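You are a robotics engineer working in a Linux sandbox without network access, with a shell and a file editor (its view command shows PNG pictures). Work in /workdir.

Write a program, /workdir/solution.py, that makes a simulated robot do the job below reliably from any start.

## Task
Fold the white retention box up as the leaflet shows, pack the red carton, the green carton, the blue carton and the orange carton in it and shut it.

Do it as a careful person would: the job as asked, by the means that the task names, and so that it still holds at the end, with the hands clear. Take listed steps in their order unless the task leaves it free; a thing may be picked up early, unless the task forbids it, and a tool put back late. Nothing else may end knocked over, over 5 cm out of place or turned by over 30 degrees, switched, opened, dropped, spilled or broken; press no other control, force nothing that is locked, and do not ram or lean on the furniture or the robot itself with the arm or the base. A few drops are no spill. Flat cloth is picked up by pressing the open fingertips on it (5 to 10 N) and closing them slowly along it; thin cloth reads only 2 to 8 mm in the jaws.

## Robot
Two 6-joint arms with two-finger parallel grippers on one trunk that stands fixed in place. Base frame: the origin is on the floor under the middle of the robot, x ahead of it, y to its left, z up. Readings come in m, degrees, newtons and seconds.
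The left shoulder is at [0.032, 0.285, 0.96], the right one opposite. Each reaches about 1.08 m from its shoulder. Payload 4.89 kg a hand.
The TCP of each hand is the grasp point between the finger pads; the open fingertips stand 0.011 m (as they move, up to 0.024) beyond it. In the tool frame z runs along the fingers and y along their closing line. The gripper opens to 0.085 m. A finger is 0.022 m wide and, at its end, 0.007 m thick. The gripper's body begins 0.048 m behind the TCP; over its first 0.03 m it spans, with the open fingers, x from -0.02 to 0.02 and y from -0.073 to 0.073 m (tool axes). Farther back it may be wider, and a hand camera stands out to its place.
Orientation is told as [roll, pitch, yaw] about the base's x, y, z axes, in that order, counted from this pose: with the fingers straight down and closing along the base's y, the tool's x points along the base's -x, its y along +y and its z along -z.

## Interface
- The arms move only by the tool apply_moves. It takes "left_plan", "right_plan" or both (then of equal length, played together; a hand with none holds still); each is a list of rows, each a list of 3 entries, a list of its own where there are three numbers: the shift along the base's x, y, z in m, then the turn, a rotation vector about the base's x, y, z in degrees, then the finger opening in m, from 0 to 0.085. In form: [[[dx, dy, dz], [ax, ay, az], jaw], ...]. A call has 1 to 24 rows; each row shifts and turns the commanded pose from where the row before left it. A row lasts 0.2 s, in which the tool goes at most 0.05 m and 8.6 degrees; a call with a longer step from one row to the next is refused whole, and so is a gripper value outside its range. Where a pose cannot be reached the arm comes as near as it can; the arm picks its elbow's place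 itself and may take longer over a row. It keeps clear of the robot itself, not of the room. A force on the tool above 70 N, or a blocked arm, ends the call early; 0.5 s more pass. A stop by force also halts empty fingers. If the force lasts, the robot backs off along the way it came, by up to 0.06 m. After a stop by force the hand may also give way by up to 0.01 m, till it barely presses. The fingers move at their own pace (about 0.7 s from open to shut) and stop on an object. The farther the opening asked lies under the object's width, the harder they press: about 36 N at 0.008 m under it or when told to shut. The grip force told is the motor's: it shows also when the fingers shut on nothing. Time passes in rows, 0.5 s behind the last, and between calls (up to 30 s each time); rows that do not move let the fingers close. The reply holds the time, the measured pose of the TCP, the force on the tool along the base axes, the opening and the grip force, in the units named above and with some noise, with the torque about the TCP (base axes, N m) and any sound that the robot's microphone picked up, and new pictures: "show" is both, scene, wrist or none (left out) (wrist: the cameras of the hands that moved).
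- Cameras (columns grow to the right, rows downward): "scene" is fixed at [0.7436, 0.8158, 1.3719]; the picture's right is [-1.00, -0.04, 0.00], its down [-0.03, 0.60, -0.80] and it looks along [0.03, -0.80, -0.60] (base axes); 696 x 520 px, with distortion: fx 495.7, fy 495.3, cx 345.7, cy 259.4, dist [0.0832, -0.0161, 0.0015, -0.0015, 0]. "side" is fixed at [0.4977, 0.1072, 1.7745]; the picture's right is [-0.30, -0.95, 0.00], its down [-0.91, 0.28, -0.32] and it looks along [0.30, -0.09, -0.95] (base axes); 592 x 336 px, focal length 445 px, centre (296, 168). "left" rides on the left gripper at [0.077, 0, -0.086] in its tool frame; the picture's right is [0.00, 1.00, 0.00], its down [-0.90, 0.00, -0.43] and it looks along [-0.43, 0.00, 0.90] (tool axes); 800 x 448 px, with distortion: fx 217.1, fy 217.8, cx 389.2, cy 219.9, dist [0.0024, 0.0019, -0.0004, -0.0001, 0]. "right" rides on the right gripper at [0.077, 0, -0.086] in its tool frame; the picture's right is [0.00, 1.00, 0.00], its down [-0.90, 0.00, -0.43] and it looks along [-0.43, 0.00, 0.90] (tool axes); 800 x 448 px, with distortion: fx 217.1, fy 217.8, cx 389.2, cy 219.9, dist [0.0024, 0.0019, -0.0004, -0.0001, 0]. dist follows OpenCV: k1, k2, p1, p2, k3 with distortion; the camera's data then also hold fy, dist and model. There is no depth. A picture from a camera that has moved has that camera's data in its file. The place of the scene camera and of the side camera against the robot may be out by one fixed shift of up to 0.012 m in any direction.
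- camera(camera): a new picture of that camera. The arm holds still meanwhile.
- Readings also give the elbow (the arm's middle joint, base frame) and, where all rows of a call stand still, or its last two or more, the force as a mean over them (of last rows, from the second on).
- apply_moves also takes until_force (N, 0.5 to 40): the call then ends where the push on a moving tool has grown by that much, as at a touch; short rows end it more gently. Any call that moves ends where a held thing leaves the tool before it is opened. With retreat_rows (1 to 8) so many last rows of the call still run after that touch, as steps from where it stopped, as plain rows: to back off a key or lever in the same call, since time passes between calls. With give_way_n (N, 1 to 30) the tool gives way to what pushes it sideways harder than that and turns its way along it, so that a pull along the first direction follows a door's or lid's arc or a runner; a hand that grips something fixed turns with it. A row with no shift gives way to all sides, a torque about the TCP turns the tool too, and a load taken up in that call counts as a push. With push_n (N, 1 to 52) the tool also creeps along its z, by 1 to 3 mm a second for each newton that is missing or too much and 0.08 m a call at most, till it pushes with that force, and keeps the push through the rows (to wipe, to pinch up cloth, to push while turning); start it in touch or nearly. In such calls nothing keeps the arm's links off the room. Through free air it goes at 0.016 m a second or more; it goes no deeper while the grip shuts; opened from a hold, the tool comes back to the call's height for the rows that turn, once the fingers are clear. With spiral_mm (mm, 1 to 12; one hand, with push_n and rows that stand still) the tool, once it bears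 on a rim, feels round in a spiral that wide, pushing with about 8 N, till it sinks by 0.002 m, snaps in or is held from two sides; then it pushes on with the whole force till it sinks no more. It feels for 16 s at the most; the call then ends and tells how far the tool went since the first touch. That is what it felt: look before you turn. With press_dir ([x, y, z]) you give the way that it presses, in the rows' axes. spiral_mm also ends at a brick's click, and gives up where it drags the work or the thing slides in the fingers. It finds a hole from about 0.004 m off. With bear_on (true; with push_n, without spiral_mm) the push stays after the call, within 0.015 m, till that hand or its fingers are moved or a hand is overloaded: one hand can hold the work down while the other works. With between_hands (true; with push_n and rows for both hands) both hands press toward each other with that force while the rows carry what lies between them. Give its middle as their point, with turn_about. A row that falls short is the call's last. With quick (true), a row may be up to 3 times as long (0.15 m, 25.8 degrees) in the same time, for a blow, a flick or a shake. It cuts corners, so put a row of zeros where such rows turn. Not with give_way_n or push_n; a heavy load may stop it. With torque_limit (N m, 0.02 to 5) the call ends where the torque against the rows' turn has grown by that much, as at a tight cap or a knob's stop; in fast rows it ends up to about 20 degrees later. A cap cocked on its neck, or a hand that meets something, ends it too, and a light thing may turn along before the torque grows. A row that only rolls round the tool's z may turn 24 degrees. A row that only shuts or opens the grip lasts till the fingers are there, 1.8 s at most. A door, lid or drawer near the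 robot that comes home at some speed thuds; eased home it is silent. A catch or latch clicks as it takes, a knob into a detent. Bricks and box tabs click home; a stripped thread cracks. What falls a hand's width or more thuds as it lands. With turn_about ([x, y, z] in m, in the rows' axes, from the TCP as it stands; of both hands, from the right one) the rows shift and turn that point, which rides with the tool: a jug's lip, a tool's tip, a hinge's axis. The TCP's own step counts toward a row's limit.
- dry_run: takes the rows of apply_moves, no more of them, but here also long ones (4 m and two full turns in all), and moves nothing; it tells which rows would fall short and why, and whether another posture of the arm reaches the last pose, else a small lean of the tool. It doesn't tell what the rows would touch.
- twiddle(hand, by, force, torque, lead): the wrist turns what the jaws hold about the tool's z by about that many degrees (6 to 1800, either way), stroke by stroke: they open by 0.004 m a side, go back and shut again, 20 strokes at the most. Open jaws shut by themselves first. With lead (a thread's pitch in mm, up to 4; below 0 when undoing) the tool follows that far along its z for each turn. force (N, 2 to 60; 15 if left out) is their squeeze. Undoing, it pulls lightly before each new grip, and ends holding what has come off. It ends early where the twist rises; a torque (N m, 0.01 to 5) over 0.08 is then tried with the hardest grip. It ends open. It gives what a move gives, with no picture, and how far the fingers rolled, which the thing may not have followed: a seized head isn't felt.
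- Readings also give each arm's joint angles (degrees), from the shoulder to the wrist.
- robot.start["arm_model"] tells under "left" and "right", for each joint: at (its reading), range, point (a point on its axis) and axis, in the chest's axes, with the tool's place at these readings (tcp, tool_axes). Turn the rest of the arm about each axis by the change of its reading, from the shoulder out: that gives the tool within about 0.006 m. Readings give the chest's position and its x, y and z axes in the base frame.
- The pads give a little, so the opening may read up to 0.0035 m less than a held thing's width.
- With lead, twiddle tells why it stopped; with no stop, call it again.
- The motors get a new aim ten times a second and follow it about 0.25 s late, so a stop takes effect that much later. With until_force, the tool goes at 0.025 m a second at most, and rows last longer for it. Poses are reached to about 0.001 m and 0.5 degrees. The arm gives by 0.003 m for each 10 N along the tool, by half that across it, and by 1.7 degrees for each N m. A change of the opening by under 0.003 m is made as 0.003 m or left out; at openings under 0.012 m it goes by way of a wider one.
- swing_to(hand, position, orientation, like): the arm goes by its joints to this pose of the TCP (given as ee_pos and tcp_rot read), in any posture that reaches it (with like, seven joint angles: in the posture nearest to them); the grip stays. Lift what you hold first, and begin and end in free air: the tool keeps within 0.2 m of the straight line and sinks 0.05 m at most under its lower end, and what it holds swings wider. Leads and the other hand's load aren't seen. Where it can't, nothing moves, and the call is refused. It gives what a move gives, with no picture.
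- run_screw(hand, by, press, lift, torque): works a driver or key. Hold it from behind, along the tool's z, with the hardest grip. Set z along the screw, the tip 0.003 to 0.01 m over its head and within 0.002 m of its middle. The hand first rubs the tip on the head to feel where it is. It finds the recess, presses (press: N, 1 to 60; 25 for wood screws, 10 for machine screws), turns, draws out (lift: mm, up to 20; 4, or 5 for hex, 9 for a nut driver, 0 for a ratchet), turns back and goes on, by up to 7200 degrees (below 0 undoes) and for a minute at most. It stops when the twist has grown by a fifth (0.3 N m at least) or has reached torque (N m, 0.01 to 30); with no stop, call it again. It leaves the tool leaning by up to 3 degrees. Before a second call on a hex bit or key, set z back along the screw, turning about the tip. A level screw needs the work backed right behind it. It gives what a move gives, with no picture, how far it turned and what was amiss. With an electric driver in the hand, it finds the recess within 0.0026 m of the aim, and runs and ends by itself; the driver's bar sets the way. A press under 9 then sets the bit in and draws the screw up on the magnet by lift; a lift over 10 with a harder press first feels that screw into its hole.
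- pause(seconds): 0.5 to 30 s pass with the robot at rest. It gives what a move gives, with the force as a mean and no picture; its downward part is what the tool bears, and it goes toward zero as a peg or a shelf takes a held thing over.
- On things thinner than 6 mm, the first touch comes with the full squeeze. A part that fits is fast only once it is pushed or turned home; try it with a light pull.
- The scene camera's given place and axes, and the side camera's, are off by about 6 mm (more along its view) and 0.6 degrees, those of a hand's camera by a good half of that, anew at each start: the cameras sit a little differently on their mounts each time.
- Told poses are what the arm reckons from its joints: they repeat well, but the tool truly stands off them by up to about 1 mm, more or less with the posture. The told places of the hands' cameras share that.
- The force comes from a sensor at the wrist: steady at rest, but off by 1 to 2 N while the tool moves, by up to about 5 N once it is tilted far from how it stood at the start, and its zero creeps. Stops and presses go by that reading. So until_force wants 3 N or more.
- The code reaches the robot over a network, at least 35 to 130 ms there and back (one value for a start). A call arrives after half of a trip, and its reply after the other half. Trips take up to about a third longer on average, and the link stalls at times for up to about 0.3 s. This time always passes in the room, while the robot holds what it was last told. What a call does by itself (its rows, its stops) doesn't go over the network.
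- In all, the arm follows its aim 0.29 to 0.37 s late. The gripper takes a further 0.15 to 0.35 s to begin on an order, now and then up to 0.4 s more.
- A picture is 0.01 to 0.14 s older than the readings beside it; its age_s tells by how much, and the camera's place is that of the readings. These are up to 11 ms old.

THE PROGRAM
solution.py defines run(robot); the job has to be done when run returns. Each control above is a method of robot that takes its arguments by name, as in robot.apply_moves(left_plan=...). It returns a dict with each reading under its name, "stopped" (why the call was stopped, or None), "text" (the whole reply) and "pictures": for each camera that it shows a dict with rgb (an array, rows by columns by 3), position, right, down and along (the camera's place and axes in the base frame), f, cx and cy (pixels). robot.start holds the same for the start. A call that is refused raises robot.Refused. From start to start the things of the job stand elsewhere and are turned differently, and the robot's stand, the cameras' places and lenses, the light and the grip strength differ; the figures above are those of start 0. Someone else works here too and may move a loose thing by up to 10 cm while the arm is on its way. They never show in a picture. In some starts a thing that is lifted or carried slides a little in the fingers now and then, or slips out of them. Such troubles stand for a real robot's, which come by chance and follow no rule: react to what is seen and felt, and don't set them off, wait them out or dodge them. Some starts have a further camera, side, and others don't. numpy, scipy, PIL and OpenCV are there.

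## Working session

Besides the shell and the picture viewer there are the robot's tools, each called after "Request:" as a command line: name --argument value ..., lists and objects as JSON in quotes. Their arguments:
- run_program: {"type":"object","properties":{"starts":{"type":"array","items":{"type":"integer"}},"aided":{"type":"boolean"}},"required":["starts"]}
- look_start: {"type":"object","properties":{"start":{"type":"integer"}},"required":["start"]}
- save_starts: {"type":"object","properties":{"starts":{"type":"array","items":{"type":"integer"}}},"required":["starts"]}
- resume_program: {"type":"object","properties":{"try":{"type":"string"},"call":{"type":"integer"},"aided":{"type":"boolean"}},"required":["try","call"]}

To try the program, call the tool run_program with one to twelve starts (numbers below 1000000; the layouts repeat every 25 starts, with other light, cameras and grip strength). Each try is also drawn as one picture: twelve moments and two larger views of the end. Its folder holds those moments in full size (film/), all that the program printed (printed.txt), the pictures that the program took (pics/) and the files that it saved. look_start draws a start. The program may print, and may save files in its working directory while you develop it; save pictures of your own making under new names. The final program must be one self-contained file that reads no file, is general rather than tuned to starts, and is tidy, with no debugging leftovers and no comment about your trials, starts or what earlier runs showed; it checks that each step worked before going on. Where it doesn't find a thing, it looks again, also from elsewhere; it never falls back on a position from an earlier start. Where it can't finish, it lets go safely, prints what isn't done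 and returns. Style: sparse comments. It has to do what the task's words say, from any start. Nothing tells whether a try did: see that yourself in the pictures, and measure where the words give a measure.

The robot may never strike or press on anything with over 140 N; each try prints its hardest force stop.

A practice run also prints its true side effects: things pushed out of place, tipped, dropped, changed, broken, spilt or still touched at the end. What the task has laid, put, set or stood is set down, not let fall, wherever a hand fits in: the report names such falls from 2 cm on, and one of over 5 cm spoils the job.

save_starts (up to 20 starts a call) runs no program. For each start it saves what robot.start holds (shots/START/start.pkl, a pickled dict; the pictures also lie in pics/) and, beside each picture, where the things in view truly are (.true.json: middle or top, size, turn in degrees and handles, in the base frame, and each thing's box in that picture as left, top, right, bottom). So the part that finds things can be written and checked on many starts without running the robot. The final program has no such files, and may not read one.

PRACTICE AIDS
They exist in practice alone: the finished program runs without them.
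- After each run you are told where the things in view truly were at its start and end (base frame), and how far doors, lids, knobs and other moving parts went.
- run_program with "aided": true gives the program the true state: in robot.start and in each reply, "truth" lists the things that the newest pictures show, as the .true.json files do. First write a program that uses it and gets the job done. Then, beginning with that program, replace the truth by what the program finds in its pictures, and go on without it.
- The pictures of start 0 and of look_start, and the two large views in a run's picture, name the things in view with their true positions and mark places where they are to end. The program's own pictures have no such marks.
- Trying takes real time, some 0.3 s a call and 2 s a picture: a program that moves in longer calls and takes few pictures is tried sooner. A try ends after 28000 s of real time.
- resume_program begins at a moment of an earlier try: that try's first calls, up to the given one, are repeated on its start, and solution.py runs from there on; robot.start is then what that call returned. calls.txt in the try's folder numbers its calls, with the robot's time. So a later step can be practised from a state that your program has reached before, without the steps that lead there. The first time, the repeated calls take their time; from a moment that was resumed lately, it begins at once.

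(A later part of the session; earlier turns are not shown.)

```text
truly, at the start (base frame, m): white retention box middle [0.731, 0.002, 0.741], turned -170.0 degrees; red carton middle [0.896, 0.138, 0.75], turned -54.0 degrees; white retention box inside top [0.731, 0.0, 0.743], turned -170.0 degrees; green carton middle [0.73, 0.429, 0.75], turned -176.0 degrees; blue carton middle [0.844, -0.366, 0.75], turned -177.0 degrees; orange carton middle [0.976, -0.302, 0.75], turned 3.0 degrees; white retention box inner wall middle [0.702, 0.162, 0.741], turned to -0.0 degrees (shut 90.0, open 0.0); white retention box wall top middle [0.707, 0.133, 0.741], turned to -0.0 degrees (shut 90.0, open 0.0); white retention box right front ear middle [0.596, 0.082, 0.741], turned to -0.0 degrees (shut 90.0, open 0.0); white retention box right lid wing middle [0.661, -0.219, 0.741], turned to 0.0 degrees (shut 90.0, open 0.0); white retention box front wall middle [0.712, 0.103, 0.741], turned to -0.0 degrees (shut 90.0, open 0.0); white retention box lid flap middle [0.783, -0.288, 0.741], turned to 0.0 degrees (shut 90.0, open 0.0); white retention box lid middle [0.766, -0.196, 0.741], turned to 0.0 degrees (shut 90.0, open 0.0); white retention box right back ear middle [0.633, -0.12, 0.741], turned to 0.0 degrees (shut 90.0, open 0.0); white retention box left front ear middle [0.829, 0.123, 0.741], turned to -0.0 degrees (shut 90.0, open 0.0); white retention box right side middle [0.614, -0.019, 0.741], turned to -0.0 degrees (shut 90.0, open 0.0)
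truly, at the end (base frame, m): white retention box middle [0.68, 0.022, 0.741], turned -180.0 degrees; red carton middle [0.719, 0.05, 0.753], turned 0.0 degrees; white retention box inside top [0.68, 0.021, 0.743], turned -180.0 degrees; green carton middle [0.642, 0.048, 0.753], turned 180.0 degrees; blue carton middle [0.719, -0.005, 0.753], turned 180.0 degrees; orange carton middle [0.643, -0.005, 0.753], turned 0.0 degrees; white retention box wall top middle [0.68, 0.096, 0.794], turned to 94.6 degrees (shut 90.0, open 0.0); white retention box front wall middle [0.68, 0.099, 0.768], turned to 89.5 degrees (shut 90.0, open 0.0); white retention box left front ear middle [0.742, 0.096, 0.767], turned to 89.6 degrees (shut 90.0, open 0.0); white retention box lid flap middle [0.68, 0.088, 0.773], turned to 87.5 degrees (shut 90.0, open 0.0); white retention box inner wall middle [0.68, 0.092, 0.768], turned to 84.6 degrees (shut 90.0, open 0.0); white retention box right front ear middle [0.619, 0.096, 0.767], turned to 89.6 degrees (shut 90.0, open 0.0); white retention box back wall middle [0.68, -0.055, 0.768], turned to 87.6 degrees (shut 90.0, open 0.0); white retention box left back ear middle [0.742, -0.051, 0.767], turned to 89.5 degrees (shut 90.0, open 0.0); white retention box lid middle [0.68, 0.015, 0.795], turned to 92.2 degrees (shut 90.0, open 0.0); white retention box right back ear middle [0.619, -0.051, 0.767], turned to 89.5 degrees (shut 90.0, open 0.0)
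truly, parts that move: white retention box inner wall turns from 90 (shut) to 0 (open) degrees: -0 at the start, -0 to 109.2 on the way, 84.6 at the end; white retention box wall top turns from 90 (shut) to 0 (open) degrees: -0 at the start, -0 to 98.9 on the way, 94.6 at the end; white retention box right front ear turns from 90 (shut) to 0 (open) degrees: -0 at the start, -71.4 to 151 on the way, 89.6 at the end; white retention box right lid wing turns from 90 (shut) to 0 (open) degrees: 0 at the start, 0 to 163 on the way, 93.6 at the end; white retention box front wall turns from 90 (shut) to 0 (open) degrees: -0 at the start, -0 to 90.5 on the way, 89.5 at the end; white retention box lid flap turns from 90 (shut) to 0 (open) degrees: 0 at the start, 0 to 109.8 on the way, 87.5 at the end; white retention box lid turns from 90 (shut) to 0 (open) degrees: 0 at the start, -1.8 to 92.2 on the way, 92.2 at the end; white retention box right back ear turns from 90 (shut) to 0 (open) degrees: 0 at the start, -71.3 to 151.8 on the way, 89.5 at the end

start 217: the program ran to its end; ended at 929 s after 493 calls; force stops 0; side effects: none; picture: runs/065_start217/film.png
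truly, at the start (base frame, m): white retention box middle [0.806, 0.006, 0.741], turned 164.0 degrees; red carton middle [0.678, 0.245, 0.75], turned -42.0 degrees; white retention box inside top [0.806, 0.005, 0.743], turned 164.0 degrees; green carton middle [1.016, 0.319, 0.75], turned -51.0 degrees; blue carton middle [0.863, -0.433, 0.75], turned 22.0 degrees; orange carton middle [0.996, -0.393, 0.75], turned -172.0 degrees; white retention box right front ear middle [0.721, 0.137, 0.741], turned to -0.0 degrees (shut 90.0, open 0.0); white retention box right lid wing middle [0.647, -0.161, 0.741], turned to 0.0 degrees (shut 90.0, open 0.0); white retention box right side middle [0.693, 0.039, 0.741], turned to 0.0 degrees (shut 90.0, open 0.0); white retention box lid flap middle [0.725, -0.277, 0.741], turned to 0.0 degrees (shut 90.0, open 0.0); white retention box lid middle [0.751, -0.187, 0.741], turned to 0.0 degrees (shut 90.0, open 0.0); white retention box right back ear middle [0.665, -0.06, 0.741], turned to 0.0 degrees (shut 90.0, open 0.0); white retention box inner wall middle [0.851, 0.163, 0.741], turned to -0.0 degrees (shut 90.0, open 0.0); white retention box wall top middle [0.843, 0.134, 0.741], turned to -0.0 degrees (shut 90.0, open 0.0); white retention box front wall middle [0.835, 0.106, 0.741], turned to -0.0 degrees (shut 90.0, open 0.0); white retention box back wall middle [0.778, -0.093, 0.741], turned to -0.0 degrees (shut 90.0, open 0.0)
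truly, at the end (base frame, m): white retention box middle [0.73, 0.022, 0.741], turned -179.0 degrees; red carton middle [0.768, 0.051, 0.753], turned 1.0 degrees; white retention box inside top [0.73, 0.021, 0.743], turned -179.0 degrees; green carton middle [0.692, 0.048, 0.753], turned 1.0 degrees; blue carton middle [0.769, -0.003, 0.753], turned 2.0 degrees; orange carton middle [0.694, -0.006, 0.753], turned -178.0 degrees; white retention box wall top middle [0.729, 0.096, 0.794], turned to 94.5 degrees (shut 90.0, open 0.0); white retention box front wall middle [0.728, 0.099, 0.768], turned to 89.5 degrees (shut 90.0, open 0.0); white retention box lid flap middle [0.729, 0.088, 0.773], turned to 87.6 degrees (shut 90.0, open 0.0); white retention box inner wall middle [0.729, 0.092, 0.768], turned to 84.7 degrees (shut 90.0, open 0.0); white retention box right front ear middle [0.667, 0.094, 0.767], turned to 89.6 degrees (shut 90.0, open 0.0); white retention box left front ear middle [0.79, 0.097, 0.767], turned to 89.6 degrees (shut 90.0, open 0.0); white retention box back wall middle [0.732, -0.055, 0.768], turned to 87.6 degrees (shut 90.0, open 0.0); white retention box right back ear middle [0.67, -0.052, 0.767], turned to 89.5 degrees (shut 90.0, open 0.0); white retention box left back ear middle [0.794, -0.05, 0.767], turned to 89.5 degrees (shut 90.0, open 0.0); white retention box lid middle [0.73, 0.015, 0.795], turned to 92.1 degrees (shut 90.0, open 0.0)
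truly, parts that move: white retention box right front ear turns from 90 (shut) to 0 (open) degrees: -0 at the start, -70.2 to 144.5 on the way, 89.6 at the end; white retention box right lid wing turns from 90 (shut) to 0 (open) degrees: 0 at the start, 0 to 164.7 on the way, 94.6 at the end; white retention box right side turns from 90 (shut) to 0 (open) degrees: 0 at the start, 0 to 158.4 on the way, 91.2 at the end; white retention box lid flap turns from 90 (shut) to 0 (open) degrees: 0 at the start, -0.9 to 110.3 on the way, 87.6 at the end; white retention box lid turns from 90 (shut) to 0 (open) degrees: 0 at the start, -1.8 to 92.1 on the way, 92.1 at the end; white retention box right back ear turns from 90 (shut) to 0 (open) degrees: 0 at the start, -70.1 to 152.3 on the way, 89.5 at the end; white retention box inner wall turns from 90 (shut) to 0 (open) degrees: -0 at the start, -0 to 109.3 on the way, 84.7 at the end; white retention box wall top turns from 90 (shut) to 0 (open) degrees: -0 at the start, -0 to 99 on the way, 94.5 at the end

start 219: the program ran to its end; ended at 896 s after 495 calls; force stops 0; side effects: none; picture: runs/065_start219/film.png
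truly, at the start (base frame, m): white retention box middle [0.749, -0.095, 0.741], turned -2.0 degrees; red carton middle [0.802, 0.389, 0.75], turned -116.0 degrees; white retention box inside top [0.749, -0.093, 0.743], turned -2.0 degrees; green carton middle [0.833, 0.281, 0.75], turned 128.0 degrees; blue carton middle [0.67, -0.389, 0.75], turned -167.0 degrees; orange carton middle [0.922, -0.333, 0.75], turned 96.0 degrees; white retention box left lid wing middle [0.648, 0.113, 0.741], turned to 0.0 degrees (shut 90.0, open 0.0); white retention box lid flap middle [0.758, 0.2, 0.741], turned to 0.0 degrees (shut 90.0, open 0.0); white retention box lid middle [0.755, 0.106, 0.741], turned to 0.0 degrees (shut 90.0, open 0.0); white retention box left front ear middle [0.628, -0.194, 0.741], turned to -0.0 degrees (shut 90.0, open 0.0); white retention box left back ear middle [0.634, 0.011, 0.741], turned to 0.0 degrees (shut 90.0, open 0.0); white retention box inner wall middle [0.744, -0.257, 0.741], turned to -0.0 degrees (shut 90.0, open 0.0); white retention box wall top middle [0.745, -0.228, 0.741], turned to -0.0 degrees (shut 90.0, open 0.0); white retention box back wall middle [0.752, 0.008, 0.741], turned to -0.0 degrees (shut 90.0, open 0.0); white retention box front wall middle [0.746, -0.198, 0.741], turned to -0.0 degrees (shut 90.0, open 0.0); white retention box right lid wing middle [0.862, 0.106, 0.741], turned to 0.0 degrees (shut 90.0, open 0.0)
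truly, at the end (base frame, m): white retention box middle [0.679, -0.02, 0.741], turned 0.0 degrees; white retention box inside top [0.679, -0.018, 0.743], turned 0.0 degrees; green carton middle [0.64, 0.008, 0.753], turned 180.0 degrees; blue carton middle [0.716, -0.047, 0.753], turned 180.0 degrees; orange carton middle [0.64, -0.046, 0.753], turned 179.0 degrees; white retention box wall top middle [0.679, -0.094, 0.794], turned to 94.5 degrees (shut 90.0, open 0.0); white retention box front wall middle [0.679, -0.097, 0.768], turned to 89.5 degrees (shut 90.0, open 0.0); white retention box right front ear middle [0.74, -0.094, 0.767], turned to 89.6 degrees (shut 90.0, open 0.0); white retention box lid flap middle [0.679, -0.085, 0.773], turned to 87.4 degrees (shut 90.0, open 0.0); white retention box inner wall middle [0.679, -0.09, 0.768], turned to 84.7 degrees (shut 90.0, open 0.0); white retention box left front ear middle [0.617, -0.093, 0.767], turned to 89.6 degrees (shut 90.0, open 0.0); white retention box back wall middle [0.68, 0.058, 0.768], turned to 87.6 degrees (shut 90.0, open 0.0); white retention box right back ear middle [0.741, 0.053, 0.767], turned to 89.5 degrees (shut 90.0, open 0.0); white retention box left back ear middle [0.618, 0.054, 0.767], turned to 89.5 degrees (shut 90.0, open 0.0); white retention box lid middle [0.679, -0.013, 0.795], turned to 92.3 degrees (shut 90.0, open 0.0); white retention box right lid wing middle [0.765, -0.017, 0.774], turned to 94.8 degrees (shut 90.0, open 0.0)
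truly, parts that move: white retention box left lid wing turns from 90 (shut) to 0 (open) degrees: 0 at the start, 0 to 163.3 on the way, 93.7 at the end; white retention box lid flap turns from 90 (shut) to 0 (open) degrees: 0 at the start, -7.5 to 110.4 on the way, 87.4 at the end; white retention box lid turns from 90 (shut) to 0 (open) degrees: 0 at the start, -1.8 to 92.3 on the way, 92.3 at the end; white retention box left front ear turns from 90 (shut) to 0 (open) degrees: -0 at the start, -70 to 151.1 on the way, 89.6 at the end; white retention box left back ear turns from 90 (shut) to 0 (open) degrees: 0 at the start, -70 to 157 on the way, 89.5 at the end; white retention box inner wall turns from 90 (shut) to 0 (open) degrees: -0 at the start, -0 to 109 on the way, 84.7 at the end; white retention box wall top turns from 90 (shut) to 0 (open) degrees: -0 at the start, -0 to 99 on the way, 94.5 at the end; white retention box back wall turns from 90 (shut) to 0 (open) degrees: -0 at the start, -1 to 90.5 on the way, 87.6 at the end

start 222: the program ran to its end; ended at 893 s after 472 calls; force stops 0; side effects: none; picture: runs/065_start222/film.png
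truly, at the start (base frame, m): white retention box middle [0.767, 0.015, 0.741], turned 159.0 degrees; red carton middle [0.704, 0.274, 0.75], turned -48.0 degrees; white retention box inside top [0.766, 0.013, 0.743], turned 159.0 degrees; green carton middle [0.767, 0.363, 0.75], turned 39.0 degrees; blue carton middle [0.686, -0.396, 0.75], turned 115.0 degrees; orange carton middle [0.85, -0.292, 0.75], turned -92.0 degrees; white retention box right front ear middle [0.694, 0.153, 0.741], turned to -0.0 degrees (shut 90.0, open 0.0); white retention box right side middle [0.657, 0.057, 0.741], turned to 0.0 degrees (shut 90.0, open 0.0); white retention box lid flap middle [0.661, -0.26, 0.741], turned to 0.0 degrees (shut 90.0, open 0.0); white retention box wall top middle [0.815, 0.139, 0.741], turned to -0.0 degrees (shut 90.0, open 0.0); white retention box front wall middle [0.804, 0.111, 0.741], turned to -0.0 degrees (shut 90.0, open 0.0); white retention box inner wall middle [0.825, 0.166, 0.741], turned to -0.0 degrees (shut 90.0, open 0.0); white retention box lid middle [0.694, -0.173, 0.741], turned to 0.0 degrees (shut 90.0, open 0.0); white retention box right back ear middle [0.62, -0.038, 0.741], turned to 0.0 degrees (shut 90.0, open 0.0); white retention box left lid wing middle [0.793, -0.215, 0.741], turned to 0.0 degrees (shut 90.0, open 0.0); white retention box right lid wing middle [0.593, -0.137, 0.741], turned to 0.0 degrees (shut 90.0, open 0.0)
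truly, at the end (base frame, m): white retention box middle [0.68, 0.023, 0.741], turned -179.0 degrees; red carton middle [0.718, 0.051, 0.753], turned 1.0 degrees; white retention box inside top [0.68, 0.022, 0.743], turned -179.0 degrees; green carton middle [0.64, 0.05, 0.753], turned 1.0 degrees; blue carton middle [0.719, -0.003, 0.753], turned -179.0 degrees; orange carton middle [0.643, -0.004, 0.753], turned 1.0 degrees; white retention box wall top middle [0.678, 0.097, 0.794], turned to 94.5 degrees (shut 90.0, open 0.0); white retention box left front ear middle [0.741, 0.098, 0.768], turned to 89.6 degrees (shut 90.0, open 0.0); white retention box front wall middle [0.678, 0.1, 0.768], turned to 89.5 degrees (shut 90.0, open 0.0); white retention box lid flap middle [0.679, 0.088, 0.773], turned to 87.5 degrees (shut 90.0, open 0.0); white retention box inner wall middle [0.679, 0.093, 0.768], turned to 84.7 degrees (shut 90.0, open 0.0); white retention box right front ear middle [0.617, 0.095, 0.767], turned to 89.6 degrees (shut 90.0, open 0.0); white retention box back wall middle [0.681, -0.054, 0.768], turned to 87.6 degrees (shut 90.0, open 0.0); white retention box left back ear middle [0.744, -0.049, 0.768], turned to 89.5 degrees (shut 90.0, open 0.0); white retention box lid middle [0.68, 0.016, 0.795], turned to 92.2 degrees (shut 90.0, open 0.0); white retention box right back ear middle [0.62, -0.051, 0.767], turned to 89.5 degrees (shut 90.0, open 0.0)
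truly, parts that move: white retention box right front ear turns from 90 (shut) to 0 (open) degrees: -0 at the start, -69.9 to 143.9 on the way, 89.6 at the end; white retention box right side turns from 90 (shut) to 0 (open) degrees: 0 at the start, -1.5 to 158.3 on the way, 91.2 at the end; white retention box lid flap turns from 90 (shut) to 0 (open) degrees: 0 at the start, -4.7 to 109.7 on the way, 87.5 at the end; white retention box wall top turns from 90 (shut) to 0 (open) degrees: -0 at the start, -0 to 98.5 on the way, 94.5 at the end; white retention box front wall turns from 90 (shut) to 0 (open) degrees: -0 at the start, -0 to 90.5 on the way, 89.5 at the end; white retention box inner wall turns from 90 (shut) to 0 (open) degrees: -0 at the start, -0 to 109.1 on the way, 84.7 at the end; white retention box lid turns from 90 (shut) to 0 (open) degrees: 0 at the start, -1.9 to 92.2 on the way, 92.2 at the end; white retention box right back ear turns from 90 (shut) to 0 (open) degrees: 0 at the start, -69.8 to 151.7 on the way, 89.5 at the end
```

```bash
cd /workdir; ./summ 065; sed -n '/== step 13 /,$p' runs/065_start221/log.txt | sed 's/  */ /g' | cut -c1-190
```

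```text
065_start200 last 16 0:2 2:3 5:2 clicks 2 minsup 0.77 maxerr 1.7 
065_start203 last 16 0:2 2:3 6:2 clicks 2 minsup 0.78 maxerr 1.8 
065_start206 last 16 0:3 2:3 5:2 clicks 2 minsup 0.77 maxerr 0.9 
065_start208 last 16 0:3 2:3 5:2 clicks 2 minsup 0.75 maxerr 1.3 
065_start211 last 16 0:2 2:3 6:2 clicks 2 minsup 0.74 maxerr 1.2 
065_start213 last 16 2:3 9:2 clicks 2 minsup 0.77 maxerr 1.7 
065_start216 last 16 0:2 2:2 5:2 9:2 clicks 2 minsup 0.78 maxerr 1.7 
065_start217 last 16 2:2 5:2 9:2 clicks 2 minsup 0.80 maxerr 1.9 
065_start219 last 16 0:2 2:3 5:2 clicks 2 minsup 0.74 maxerr 1.7 
065_start221 last 13 0:2 2:3 5:2 9:2 13:0!! clicks 2 minsup 0.78 maxerr 1.3 Stopped: the orange carton did not get into the box 
065_start222 last 16 2:3 5:2 clicks 2 minsup 0.76 maxerr 2.1 
065_start224 last 16 0:2 2:2 5:2 12:0! clicks 2 minsup 0.76 maxerr 0.9 
== step 13 pack the orange carton call 441
 grasp orange right 54 85 8.0
 . hover 444 r tip [ 354.3 -382. 87.6] F [ 1.1 1.2 -0.3] w 84.8
 carton orange (array([1060. , -403.3]), 86, 21, np.float64(0.5)) [0. 0.7]
 grasp orange right 54 85 8.0
 . pick 447 r tip [ 353.7 -379.1 88.3] F [ 1.4 0.8 -0.4] w 85.3
 . pick 448 r tip [ 386. -381.5 14.4] F [ 1.4 0.8 -0.1] w 84.8
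 . pick 449 r tip [ 388.8 -381.7 8.1] F [1.2 0.8 0.2] w 64.8
 . carry 451 r tip [ 217.5 -378.2 37. ] F [ 1.5 0.9 -0.8] w 64.8
 . carry 453 r tip [ 218.5 -378.8 8.6] F [1.3 0.9 0.6] w 65.3
 . carry 454 r tip [ 215.8 -378.4 15.9] F [ 1.4 0.9 -0.4] w 85.3
 . carry 455 r tip [ 215.8 -378.2 105.3] F [ 1.4 1.1 -0.5] w 85.3
 carton orange (array([ 890.7, -399.3]), 86, 21, np.float64(0.5)) [0.7 0.7]
 grasp orange right 0 56.0 8.0
 . rest 459 l tip [ 43.6 350.8 245.9] F [0.5 0.1 0.2] w 0.0
 . hover 460 r tip [ 216.1 -378.8 99.9] F [ 0.3 0.4 -0.5] w 85.3
 carton orange (array([ 890.6, -399.6]), 86, 21, np.float64(0.6)) [0.6 0.4]
 grasp orange right 0 56.0 8.0
 . pick 463 r tip [ 215.7 -377.7 90.5] F [ 0.3 0. -0.1] w 56.0
 . pick 464 r tip [ 216.4 -377.5 10.2] F [0.2 0.1 0. ] w 56.0
 . pick 465 r tip [ 216.6 -378.6 6.8] F [-0. 0.2 0. ] w 35.5
 stop: stopped in row 15 (right hand): the held thing left the tool; the commanded pose is now th
 !! Blocked a carton slipped out of the fingers in carry
 . carry 467 r tip [ 31.3 -114.7 74.2] F [ 0.3 -0.1 -0.6] w 26.0
L48 pack t=894 [675.7 -20.7 -0.2] sup 0.81 cpu 1 err [ 0.7 0.3 -0.2]
 carton orange (array([ 722.4, -180.1]), -4, 21, np.float64(0.4)) [ 0.4 -0.1]
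 grasp orange right 0 56.0 8.0
 . rest 479 l tip [ 42.9 351.1 244.4] F [ 0.1 -0.6 -0.8] w 0.0
 . hover 480 r tip [ 47. -159.5 99.2] F [ 0.2 0.2 -0.5] w 85.3
 carton orange (array([ 722.3, -180. ]), -4, 21, np.float64(0.5)) [0.3 0. ]
 grasp orange right 0 56.0 8.0
 . pick 483 r tip [ 47.4 -159.5 90.8] F [ 0.1 -0.1 -0.4] w 56.0
 . pick 484 r tip [ 47.7 -159.2 9.4] F [ 0.4 0.1 -0.4] w 56.0
 . pick 485 r tip [ 46.3 -159.6 6.8] F [ 0.2 0.1 -0.6] w 35.2
 stop: stopped in row 7 (right hand): the held thing left the tool; the commanded pose is now the
 !! Blocked a carton slipped out of the fingers in carry
 . carry 487 r tip [ -6.3 -65.4 74.3] F [ 0.4 -0.5 -0.8] w 26.0
L50 pack t=921 [675.6 -20.7 -0.2] sup 0.78 cpu 1 err [ 0.6 0.3 -0.2] FFE=49(90)
 carton orange (array([ 709.4, -135.5]), 0, 21, np.float64(0.6)) [0.4 0.5]
 grasp orange right 0 47.0 -4.0
 . rest 499 l tip [ 43.3 351.1 245. ] F [ 0.5 -0.5 -0.4] w 0.0
 . hover 500 r tip [ 33.6 -114.8 99.5] F [ 0.3 0.1 -0.2] w 85.3
 carton orange (array([ 709.4, -135.6]), -1, 21, np.float64(0.5)) [0.4 0.4]
 grasp orange right 0 47.0 -4.0
 . pick 503 r tip [ 34.9 -114.7 88.4] F [-0. 0.1 -0.4] w 46.7
 . pick 504 r tip [ 33.7 -114.9 15.5] F [ 0.9 -0.2 0.2] w 47.3
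 grasp orange right 0 47.0 -4.0
 . rest 507 l tip [ 43.4 350.4 245.3] F [ 0.1 0.1 -0.4] w 0.0
 . hover 508 r tip [ 33.5 -114.8 99.7] F [ 0.5 0. -0.5] w 85.3
 carton orange (array([ 709.5, -135.7]), 0, 21, np.float64(0.5)) [0.5 0.3]
 grasp orange right 0 47.0 -3.8
 . pick 511 r tip [ 34.8 -114.4 88.7] F [ 0.3 0. -0.4] w 47.3
 . pick 512 r tip [ 34.7 -114.3 14.9] F [ 0.4 -0.4 0.5] w 46.7
 grasp orange right 0 47.0 -3.8
 . rest 515 l tip [ 43.4 350.4 245.3] F [ 0.1 0.4 -0.4] w 0.0
 . hover 516 r tip [ 34.8 -114.9 99.9] F [ 0.1 0. -0.5] w 85.3
 carton orange (array([ 709.3, -135.7]), 0, 21, np.float64(0.4)) [0.3 0.3]
 grasp orange right 0 47.0 -3.8
 . pick 519 r tip [ 33.4 -114.8 88.8] F [ 0.2 -0.2 -0.8] w 47.3
 . pick 520 r tip [ 33.9 -114.8 14.8] F [ 0.3 -0.5 0.9] w 46.7
 grasp orange right 0 47.0 -3.8
 . rest 523 l tip [ 43.4 350.4 245.3] F [ 0.6 0.2 -0.1] w 0.0
 . hover 524 r tip [ 34.5 -115.3 99.7] F [ 0.2 -0.1 -0.7] w 85.3
 carton orange (array([ 709.6, -135.9]), -1, 21, np.float64(0.5)) [0.6 0.1]
 grasp orange right 0 47.0 -3.7
 . pick 527 r tip [ 34.4 -115.1 88.7] F [ 0. -0.1 -0.5] w 47.3
 . pick 528 r tip [ 34.3 -115.3 14.8] F [ 0.3 -0.8 0.1] w 46.7
 grasp orange right 0 47.0 -3.7
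 . rest 531 l tip [ 43.4 350.4 245.3] F [ 0.6 -0.4 -0.2] w 0.0
 . hover 532 r tip [ 34.7 -115.1 99.6] F [ 0.4 -0.2 -0.4] w 85.3
 carton orange (array([ 709.5, -135.6]), 0, 21, np.float64(0.5)) [0.5 0.4]
 grasp orange right 0 47.0 -3.9
 . pick 535 r tip [ 34.9 -115.4 88.6] F [ 0.2 -0.1 -0.8] w 47.3
 . pick 536 r tip [ 34.2 -115.4 14.9] F [ 0.3 -0.2 0.2] w 47.3
L56 pack t=988 [675.8 -18. 0.2] sup 0.79 cpu 1 err [ 0.8 -0. 0.2] FFE=49(90)
 carton orange (array([ 709.5, -135.7]), 0, 21, np.float64(0.6)) [0.5 0.3]
 grasp orange right 0 47.0 -0.9
 . rest 549 l tip [ 45. 348.1 245.1] F [ 0.5 -0.3 0. ] w 0.0
 . hover 550 r tip [ 33.9 -117.8 99.2] F [-0.3 0. -0.4] w 84.8
 carton orange (array([ 709.7, -135.8]), 0, 21, np.float64(0.5)) [0.7 0.2]
 grasp orange right 0 47.0 -0.8
 . pick 553 r tip [ 33.8 -117.6 88.2] F [-0. -0.2 -0.4] w 46.7
 . pick 554 r tip [ 33.4 -117.6 14.9] F [ 0.2 -0.6 0. ] w 46.7
 grasp orange right 0 47.0 -0.8
 . rest 557 l tip [ 45. 347.9 245.1] F [ 1.1 -0. 0. ] w 0.0
 . hover 558 r tip [ 33.2 -118.2 99.5] F [-0.1 0.2 -0.8] w 84.8
 carton orange (array([ 709.5, -135.9]), 0, 21, np.float64(0.5)) [0.5 0.1]
 grasp orange right 0 47.0 -0.8
 . pick 561 r tip [ 33.2 -118.2 88.6] F [ 0. 0. -0.6] w 46.7
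 . pick 562 r tip [ 33.6 -117.9 14.2] F [-0.1 -0.8 1. ] w 46.7
 grasp orange right 0 47.0 -0.8
 . rest 565 l tip [ 45. 347.9 245.1] F [ 0.4 -0. 0. ] w 0.0
 . hover 566 r tip [ 33.5 -118.5 99.3] F [ 0.1 -0.1 -0.8] w 84.8
 carton orange (array([ 709.2, -135.9]), 0, 21, np.float64(0.6)) [0.2 0.1]
 grasp orange right 0 47.0 -0.8
 . pick 569 r tip [ 33.5 -117.5 88.3] F [ 0.1 -0.3 -0.4] w 46.7
 . pick 570 r tip [ 33.3 -117.5 14.6] F [-0.2 -1.1 0.8] w 46.7
 grasp orange right 0 47.0 -0.8
 . rest 573 l tip [ 45. 347.9 245. ] F [ 0.5 0.2 -0.3] w 0.0
 . hover 574 r tip [ 33. -118.3 100. ] F [ 0. 0.2 -0.7] w 84.8
 carton orange (array([ 709.5, -135.5]), -1, 21, np.float64(0.5)) [0.5 0.5]
 grasp orange right 0 47.0 -1.3
 . pick 577 r tip [ 34.1 -118.2 87.9] F [ 0.2 -0.2 -0.6] w 46.7
 . pick 578 r tip [ 32.5 -117.6 14.6] F [ 0.7 -0.5 0.1] w 46.7
 grasp orange right 0 47.0 -1.3
 . rest 581 l tip [ 45. 347.9 245.1] F [ 0.8 0.1 -0.2] w 0.0
 . hover 582 r tip [ 33.4 -118.1 99.5] F [-0.1 -0.1 -0.5] w 84.8
 carton orange (array([ 709.8, -136. ]), 0, 21, np.float64(0.5)) [ 0.8 -0. ]
 grasp orange right 0 47.0 -0.7
 . pick 585 r tip [ 33.4 -118.1 88.7] F [-0.1 -0.1 -0.5] w 46.7
 . pick 586 r tip [ 33.7 -118. 14.7] F [ 0.4 -0.3 0.2] w 46.7
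L62 pack t=1055 [675.8 -17.6 0.3] sup 0.78 cpu 1 err [-0.2 0.4 0.3] FFE=49(90)
 carton orange (array([ 709.4, -136. ]), 0, 21, np.float64(0.6)) [0.4 0. ]
 grasp orange right 0 47.0 -0.2
 . rest 599 l tip [ 46.1 347. 245.2] F [ 0.3 -0.5 -0.4] w 0.0
 . hover 600 r tip [ 32.5 -118.6 99.7] F [ 0.2 -0.2 -0.5] w 85.3
 carton orange (array([ 709.5, -135.9]), -1, 21, np.float64(0.4)) [0.5 0.1]
 grasp orange right 0 47.0 -0.3
 . pick 603 r tip [ 33.6 -118.6 89. ] F [-0. -0.1 -0.7] w 47.3
 . pick 604 r tip [ 33.2 -118.3 14.6] F [ 0.1 -0.5 0. ] w 47.3
 grasp orange right 0 47.0 -0.3
 . rest 607 l tip [ 46.1 347.1 245.2] F [ 0.4 0.1 -0.6] w 0.0
 . hover 608 r tip [ 33.4 -119.1 99.5] F [ 0.1 0.1 -0.7] w 85.3
 carton orange (array([ 709.5, -136. ]), 0, 21, np.float64(0.5)) [ 0.5 -0. ]
 grasp orange right 0 47.0 -0.2
 . pick 611 r tip [ 32.4 -118.1 88.3] F [ 0.3 -0.1 -0.7] w 47.3
 . pick 612 r tip [ 33.9 -119.7 13.5] F [-0.1 -0.6 0.1] w 47.3
 grasp orange right 0 47.0 -0.2
 . rest 615 l tip [ 46.1 347.1 245.2] F [ 0.2 -0.5 -0.4] w 0.0
 . hover 616 r tip [ 32.9 -118.5 99.4] F [ 0.2 -0.1 -0.6] w 85.3
 carton orange (array([ 709.3, -135.9]), -1, 21, np.float64(0.5)) [0.3 0.1]
 grasp orange right 0 47.0 -0.3
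 . pick 619 r tip [ 32.9 -118.5 88.5] F [ 0.1 0.1 -0.6] w 47.3
 . pick 620 r tip [ 32.9 -118.5 14.8] F [ 0.2 -0.3 0.2] w 47.3
 grasp orange right 0 47.0 -0.3
 . rest 623 l tip [ 46.1 347.1 245.2] F [ 0.3 -0.1 -0.2] w 0.0
 . hover 624 r tip [ 33. -118.5 99.7] F [-0. -0.2 -0.6] w 85.3
 carton orange (array([ 709.5, -136.1]), -1, 21, np.float64(0.6)) [ 0.5 -0.1]
 grasp orange right 0 47.0 -0.1
 . pick 627 r tip [ 33.1 -118.5 88.8] F [-0.3 0. -0.7] w 47.3
 . pick 628 r tip [ 32.6 -119.3 13.8] F [ 0.2 -0.6 0. ] w 47.3
 grasp orange right 0 47.0 -0.1
 . rest 631 l tip [ 46.1 347.1 245.2] F [ 0.1 -0.6 -0.1] w 0.0
 . hover 632 r tip [ 32.9 -119. 99.5] F [-0.1 -0.2 -0.5] w 85.3
 carton orange (array([ 709.5, -135.9]), -1, 21, np.float64(0.5)) [0.5 0.1]
 grasp orange right 0 47.0 -0.3
 . pick 635 r tip [ 32.4 -118.1 88.5] F [ 0.2 -0.4 -0.6] w 47.3
 . pick 636 r tip [ 34.3 -118.1 14.3] F [-0.1 -0.8 0. ] w 47.3
L68 pack t=1122 [675.8 -17.1 0.4] sup 0.80 cpu 1 err [-0.2 0.9 0.4] FFE=42(90)
 carton orange (array([ 709.5, -135.6]), 0, 21, np.float64(0.6)) [0.5 0.4]
Stopped: the orange carton did not get into the box. Not done: pack the orange carton; shut the lid; push the box away from the table's edge; end.
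```

```bash
cd /workdir; sed -n '/== step 12 /,/== step 13/p' runs/065_start224/log.txt | sed 's/  */ /g' | cut -c1-190; grep -h '^L[0-9]' runs/065_*/log.txt | grep -o ' [A-Za-z]*=-\?[0-9]*([-0-9]*)' | awk -F'[=()]' '{d=$2-$3; if (d<0) d=-d; if (d>8) print $1, $2, $3}' | sort | uniq -c | sort -rn | head -30; for s in 200 206 217; do ./show 065_start$s 5 6 | grep '^L\|==\|!!\|heard'; done
```

```text
== step 12 pack the blue carton call 386
 grasp blue left 0 56.0 8.0
 . hover 389 l tip [ 24.4 489.4 99.1] F [-0.8 -0.1 0.5] w 85.1
 carton blue (array([709.2, 470.5]), 117, 21, np.float64(0.4)) [ 0.2 -0.5]
 grasp blue left 0 56.0 8.0
 . pick 392 l tip [ 24.6 488.3 90.3] F [-0.9 -0. 0. ] w 56.3
 . pick 393 l tip [ 24.5 488.3 10.7] F [-0.9 -0.1 0.9] w 56.3
 . pick 394 l tip [ 23.7 489. 7.2] F [-0.3 -0.2 1.1] w 35.2
 stop: stopped in row 8 (right hand): the held thing left the tool; the commanded pose is now the
 !! Blocked a carton slipped out of the fingers in carry
 . carry 397 l tip [38. 28.6 73.2] F [ 0.1 0.1 -0.1] w 24.0
L41 pack t=783 [683.5 -18. -0.2] sup 0.79 cpu 1 err [ 0.5 -0. -0.2]
 carton blue (array([843.7, 21.6]), 4, 21, np.float64(0.9)) [-0.3 -0.4]
 grasp blue right 12 56.0 8.0
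 . hover 410 r tip [142.6 38.6 97.8] F [ 0.9 0.7 -0.2] w 85.1
 carton blue (array([845.7, 21.7]), 4, 21, np.float64(0.5)) [ 1.7 -0.3]
 grasp blue right 12 56.0 8.0
 . pick 413 r tip [146.6 39.5 88.1] F [ 0.9 0. -0.2] w 56.3
 . pick 414 r tip [162.5 40.3 11.3] F [ 0.6 0. -0.1] w 56.3
 . pick 415 r tip [162.8 40.4 7.1] F [ 1. 0.3 -0.2] w 35.2
 . carry 417 r tip [ 210. -381.3 74.7] F [ 1.3 0.3 -0.4] w 35.2
 . carry 419 r tip [ 209.5 -381.1 7.1] F [1.3 0.5 0.9] w 35.2
 . carry 420 r tip [ 208.7 -381.2 11.4] F [ 0.9 0.1 -0.3] w 56.1
 . carry 421 r tip [ 208.1 -381.3 101.3] F [ 0.5 0.2 -0.5] w 56.1
 carton blue (array([ 890.3, -399.2]), 4, 21, np.float64(0.6)) [ 1.3 -0.2]
 grasp blue right 0 56.0 8.0
 . rest 425 l tip [ 35. 348. 245.2] F [-0.1 -0.1 -0.3] w 0.0
 . hover 426 r tip [ 207.3 -380.1 99.2] F [ 0.8 0.1 -0.2] w 84.7
 carton blue (array([ 890.1, -399.2]), 4, 21, np.float64(0.4)) [ 1.1 -0.2]
 grasp blue right 0 56.0 8.0
 . pick 429 r tip [ 208.5 -380.5 90.4] F [0.7 0.5 0.1] w 56.1
 . pick 430 r tip [ 206.6 -381.2 11. ] F [ 0.5 0.2 -0.2] w 56.1
 . pick 431 r tip [ 208. -379.9 6.1] F [ 0.3 0.2 -0.4] w 35.2
 . carry 433 r tip [37.8 28.3 74.4] F [ 0.4 -0.1 -0.2] w 35.2
 . carry 435 r tip [38.8 27.9 10.3] F [0.6 0.7 0.8] w 35.2
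 . carry 436 r tip [38.8 27.9 11.1] F [0.4 0.4 0. ] w 41.1
 . carry 437 r tip [ 38.8 28.1 102.1] F [ 0.4 0.6 -0.2] w 41.1
L45 pack t=843 [683.6 -18.1 -0.1] sup 0.79 cpu 1 err [ 0.6 -0.1 -0.1]
 carton blue (array([722.6, 13.1]), 1, 21, np.float64(0.8)) [2.6 3.1]
== step 13 pack the orange carton call 444
      3  FFE 49 90
      2  flap 108 88
      2  flap 106 88
      1  flap 109 87
      1  flap 108 87
      1  FFE 42 90
== step 5 fold and lock the front wall call 200
L24 attempt t=389 [622.6 -20.1 -0.] sup 0.87 err [-0.4 -1.1 -0.] far=90
L25 hold t=398 [622.6 -19.9 0.] sup 0.87 err [-1.4 -0.9 0.]
L26 fold_front t=414 [623.3 -19.6 -0.1] sup 0.77 err [-0.7 -0.6 -0.1] front=48(47) far=89(86)
 heard click, click
L27 attempt t=484 [625.1 -20.2 -0.1] sup 0.82 err [-0.9 -1.2 -0.1] front=91(90)
== step 6 fold the back wall up call 258
== step 5 fold and lock the front wall call 225
L27 attempt t=442 [624.3 -19.8 0.] sup 0.85 err [0.3 0.2 0.] far=90
L28 hold t=450 [624.9 -19.5 -0.1] sup 0.88 err [-0.1 0.5 -0.1]
L29 fold_front t=468 [625.9 -19.6 -0.1] sup 0.83 err [0.9 0.4 -0.1] front=49(48)
 heard click, click
L30 attempt t=540 [626.4 -21.1 -0.1] sup 0.82 err [-0.6 -0.1 -0.1] front=90(90)
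== step 6 fold the back wall up call 284
== step 5 fold and lock the front wall call 170
L20 attempt t=358 [674.7 -20.3 -0.2] sup 0.87 err [0.7 -1.3 -0.2] far=90
L21 hold t=366 [674.9 -20.8 -0.2] sup 0.88 err [0.9 -1.8 -0.2]
L22 fold_front t=383 [675.9 -20.1 -0.3] sup 0.87 err [0.9 -1.1 -0.3] front=47(46)
 heard click, click
L23 attempt t=459 [678.3 -22.3 -0.4] sup 0.83 err [1.3 -1.3 -0.4] front=90(90)
== step 6 fold the back wall up call 229
```

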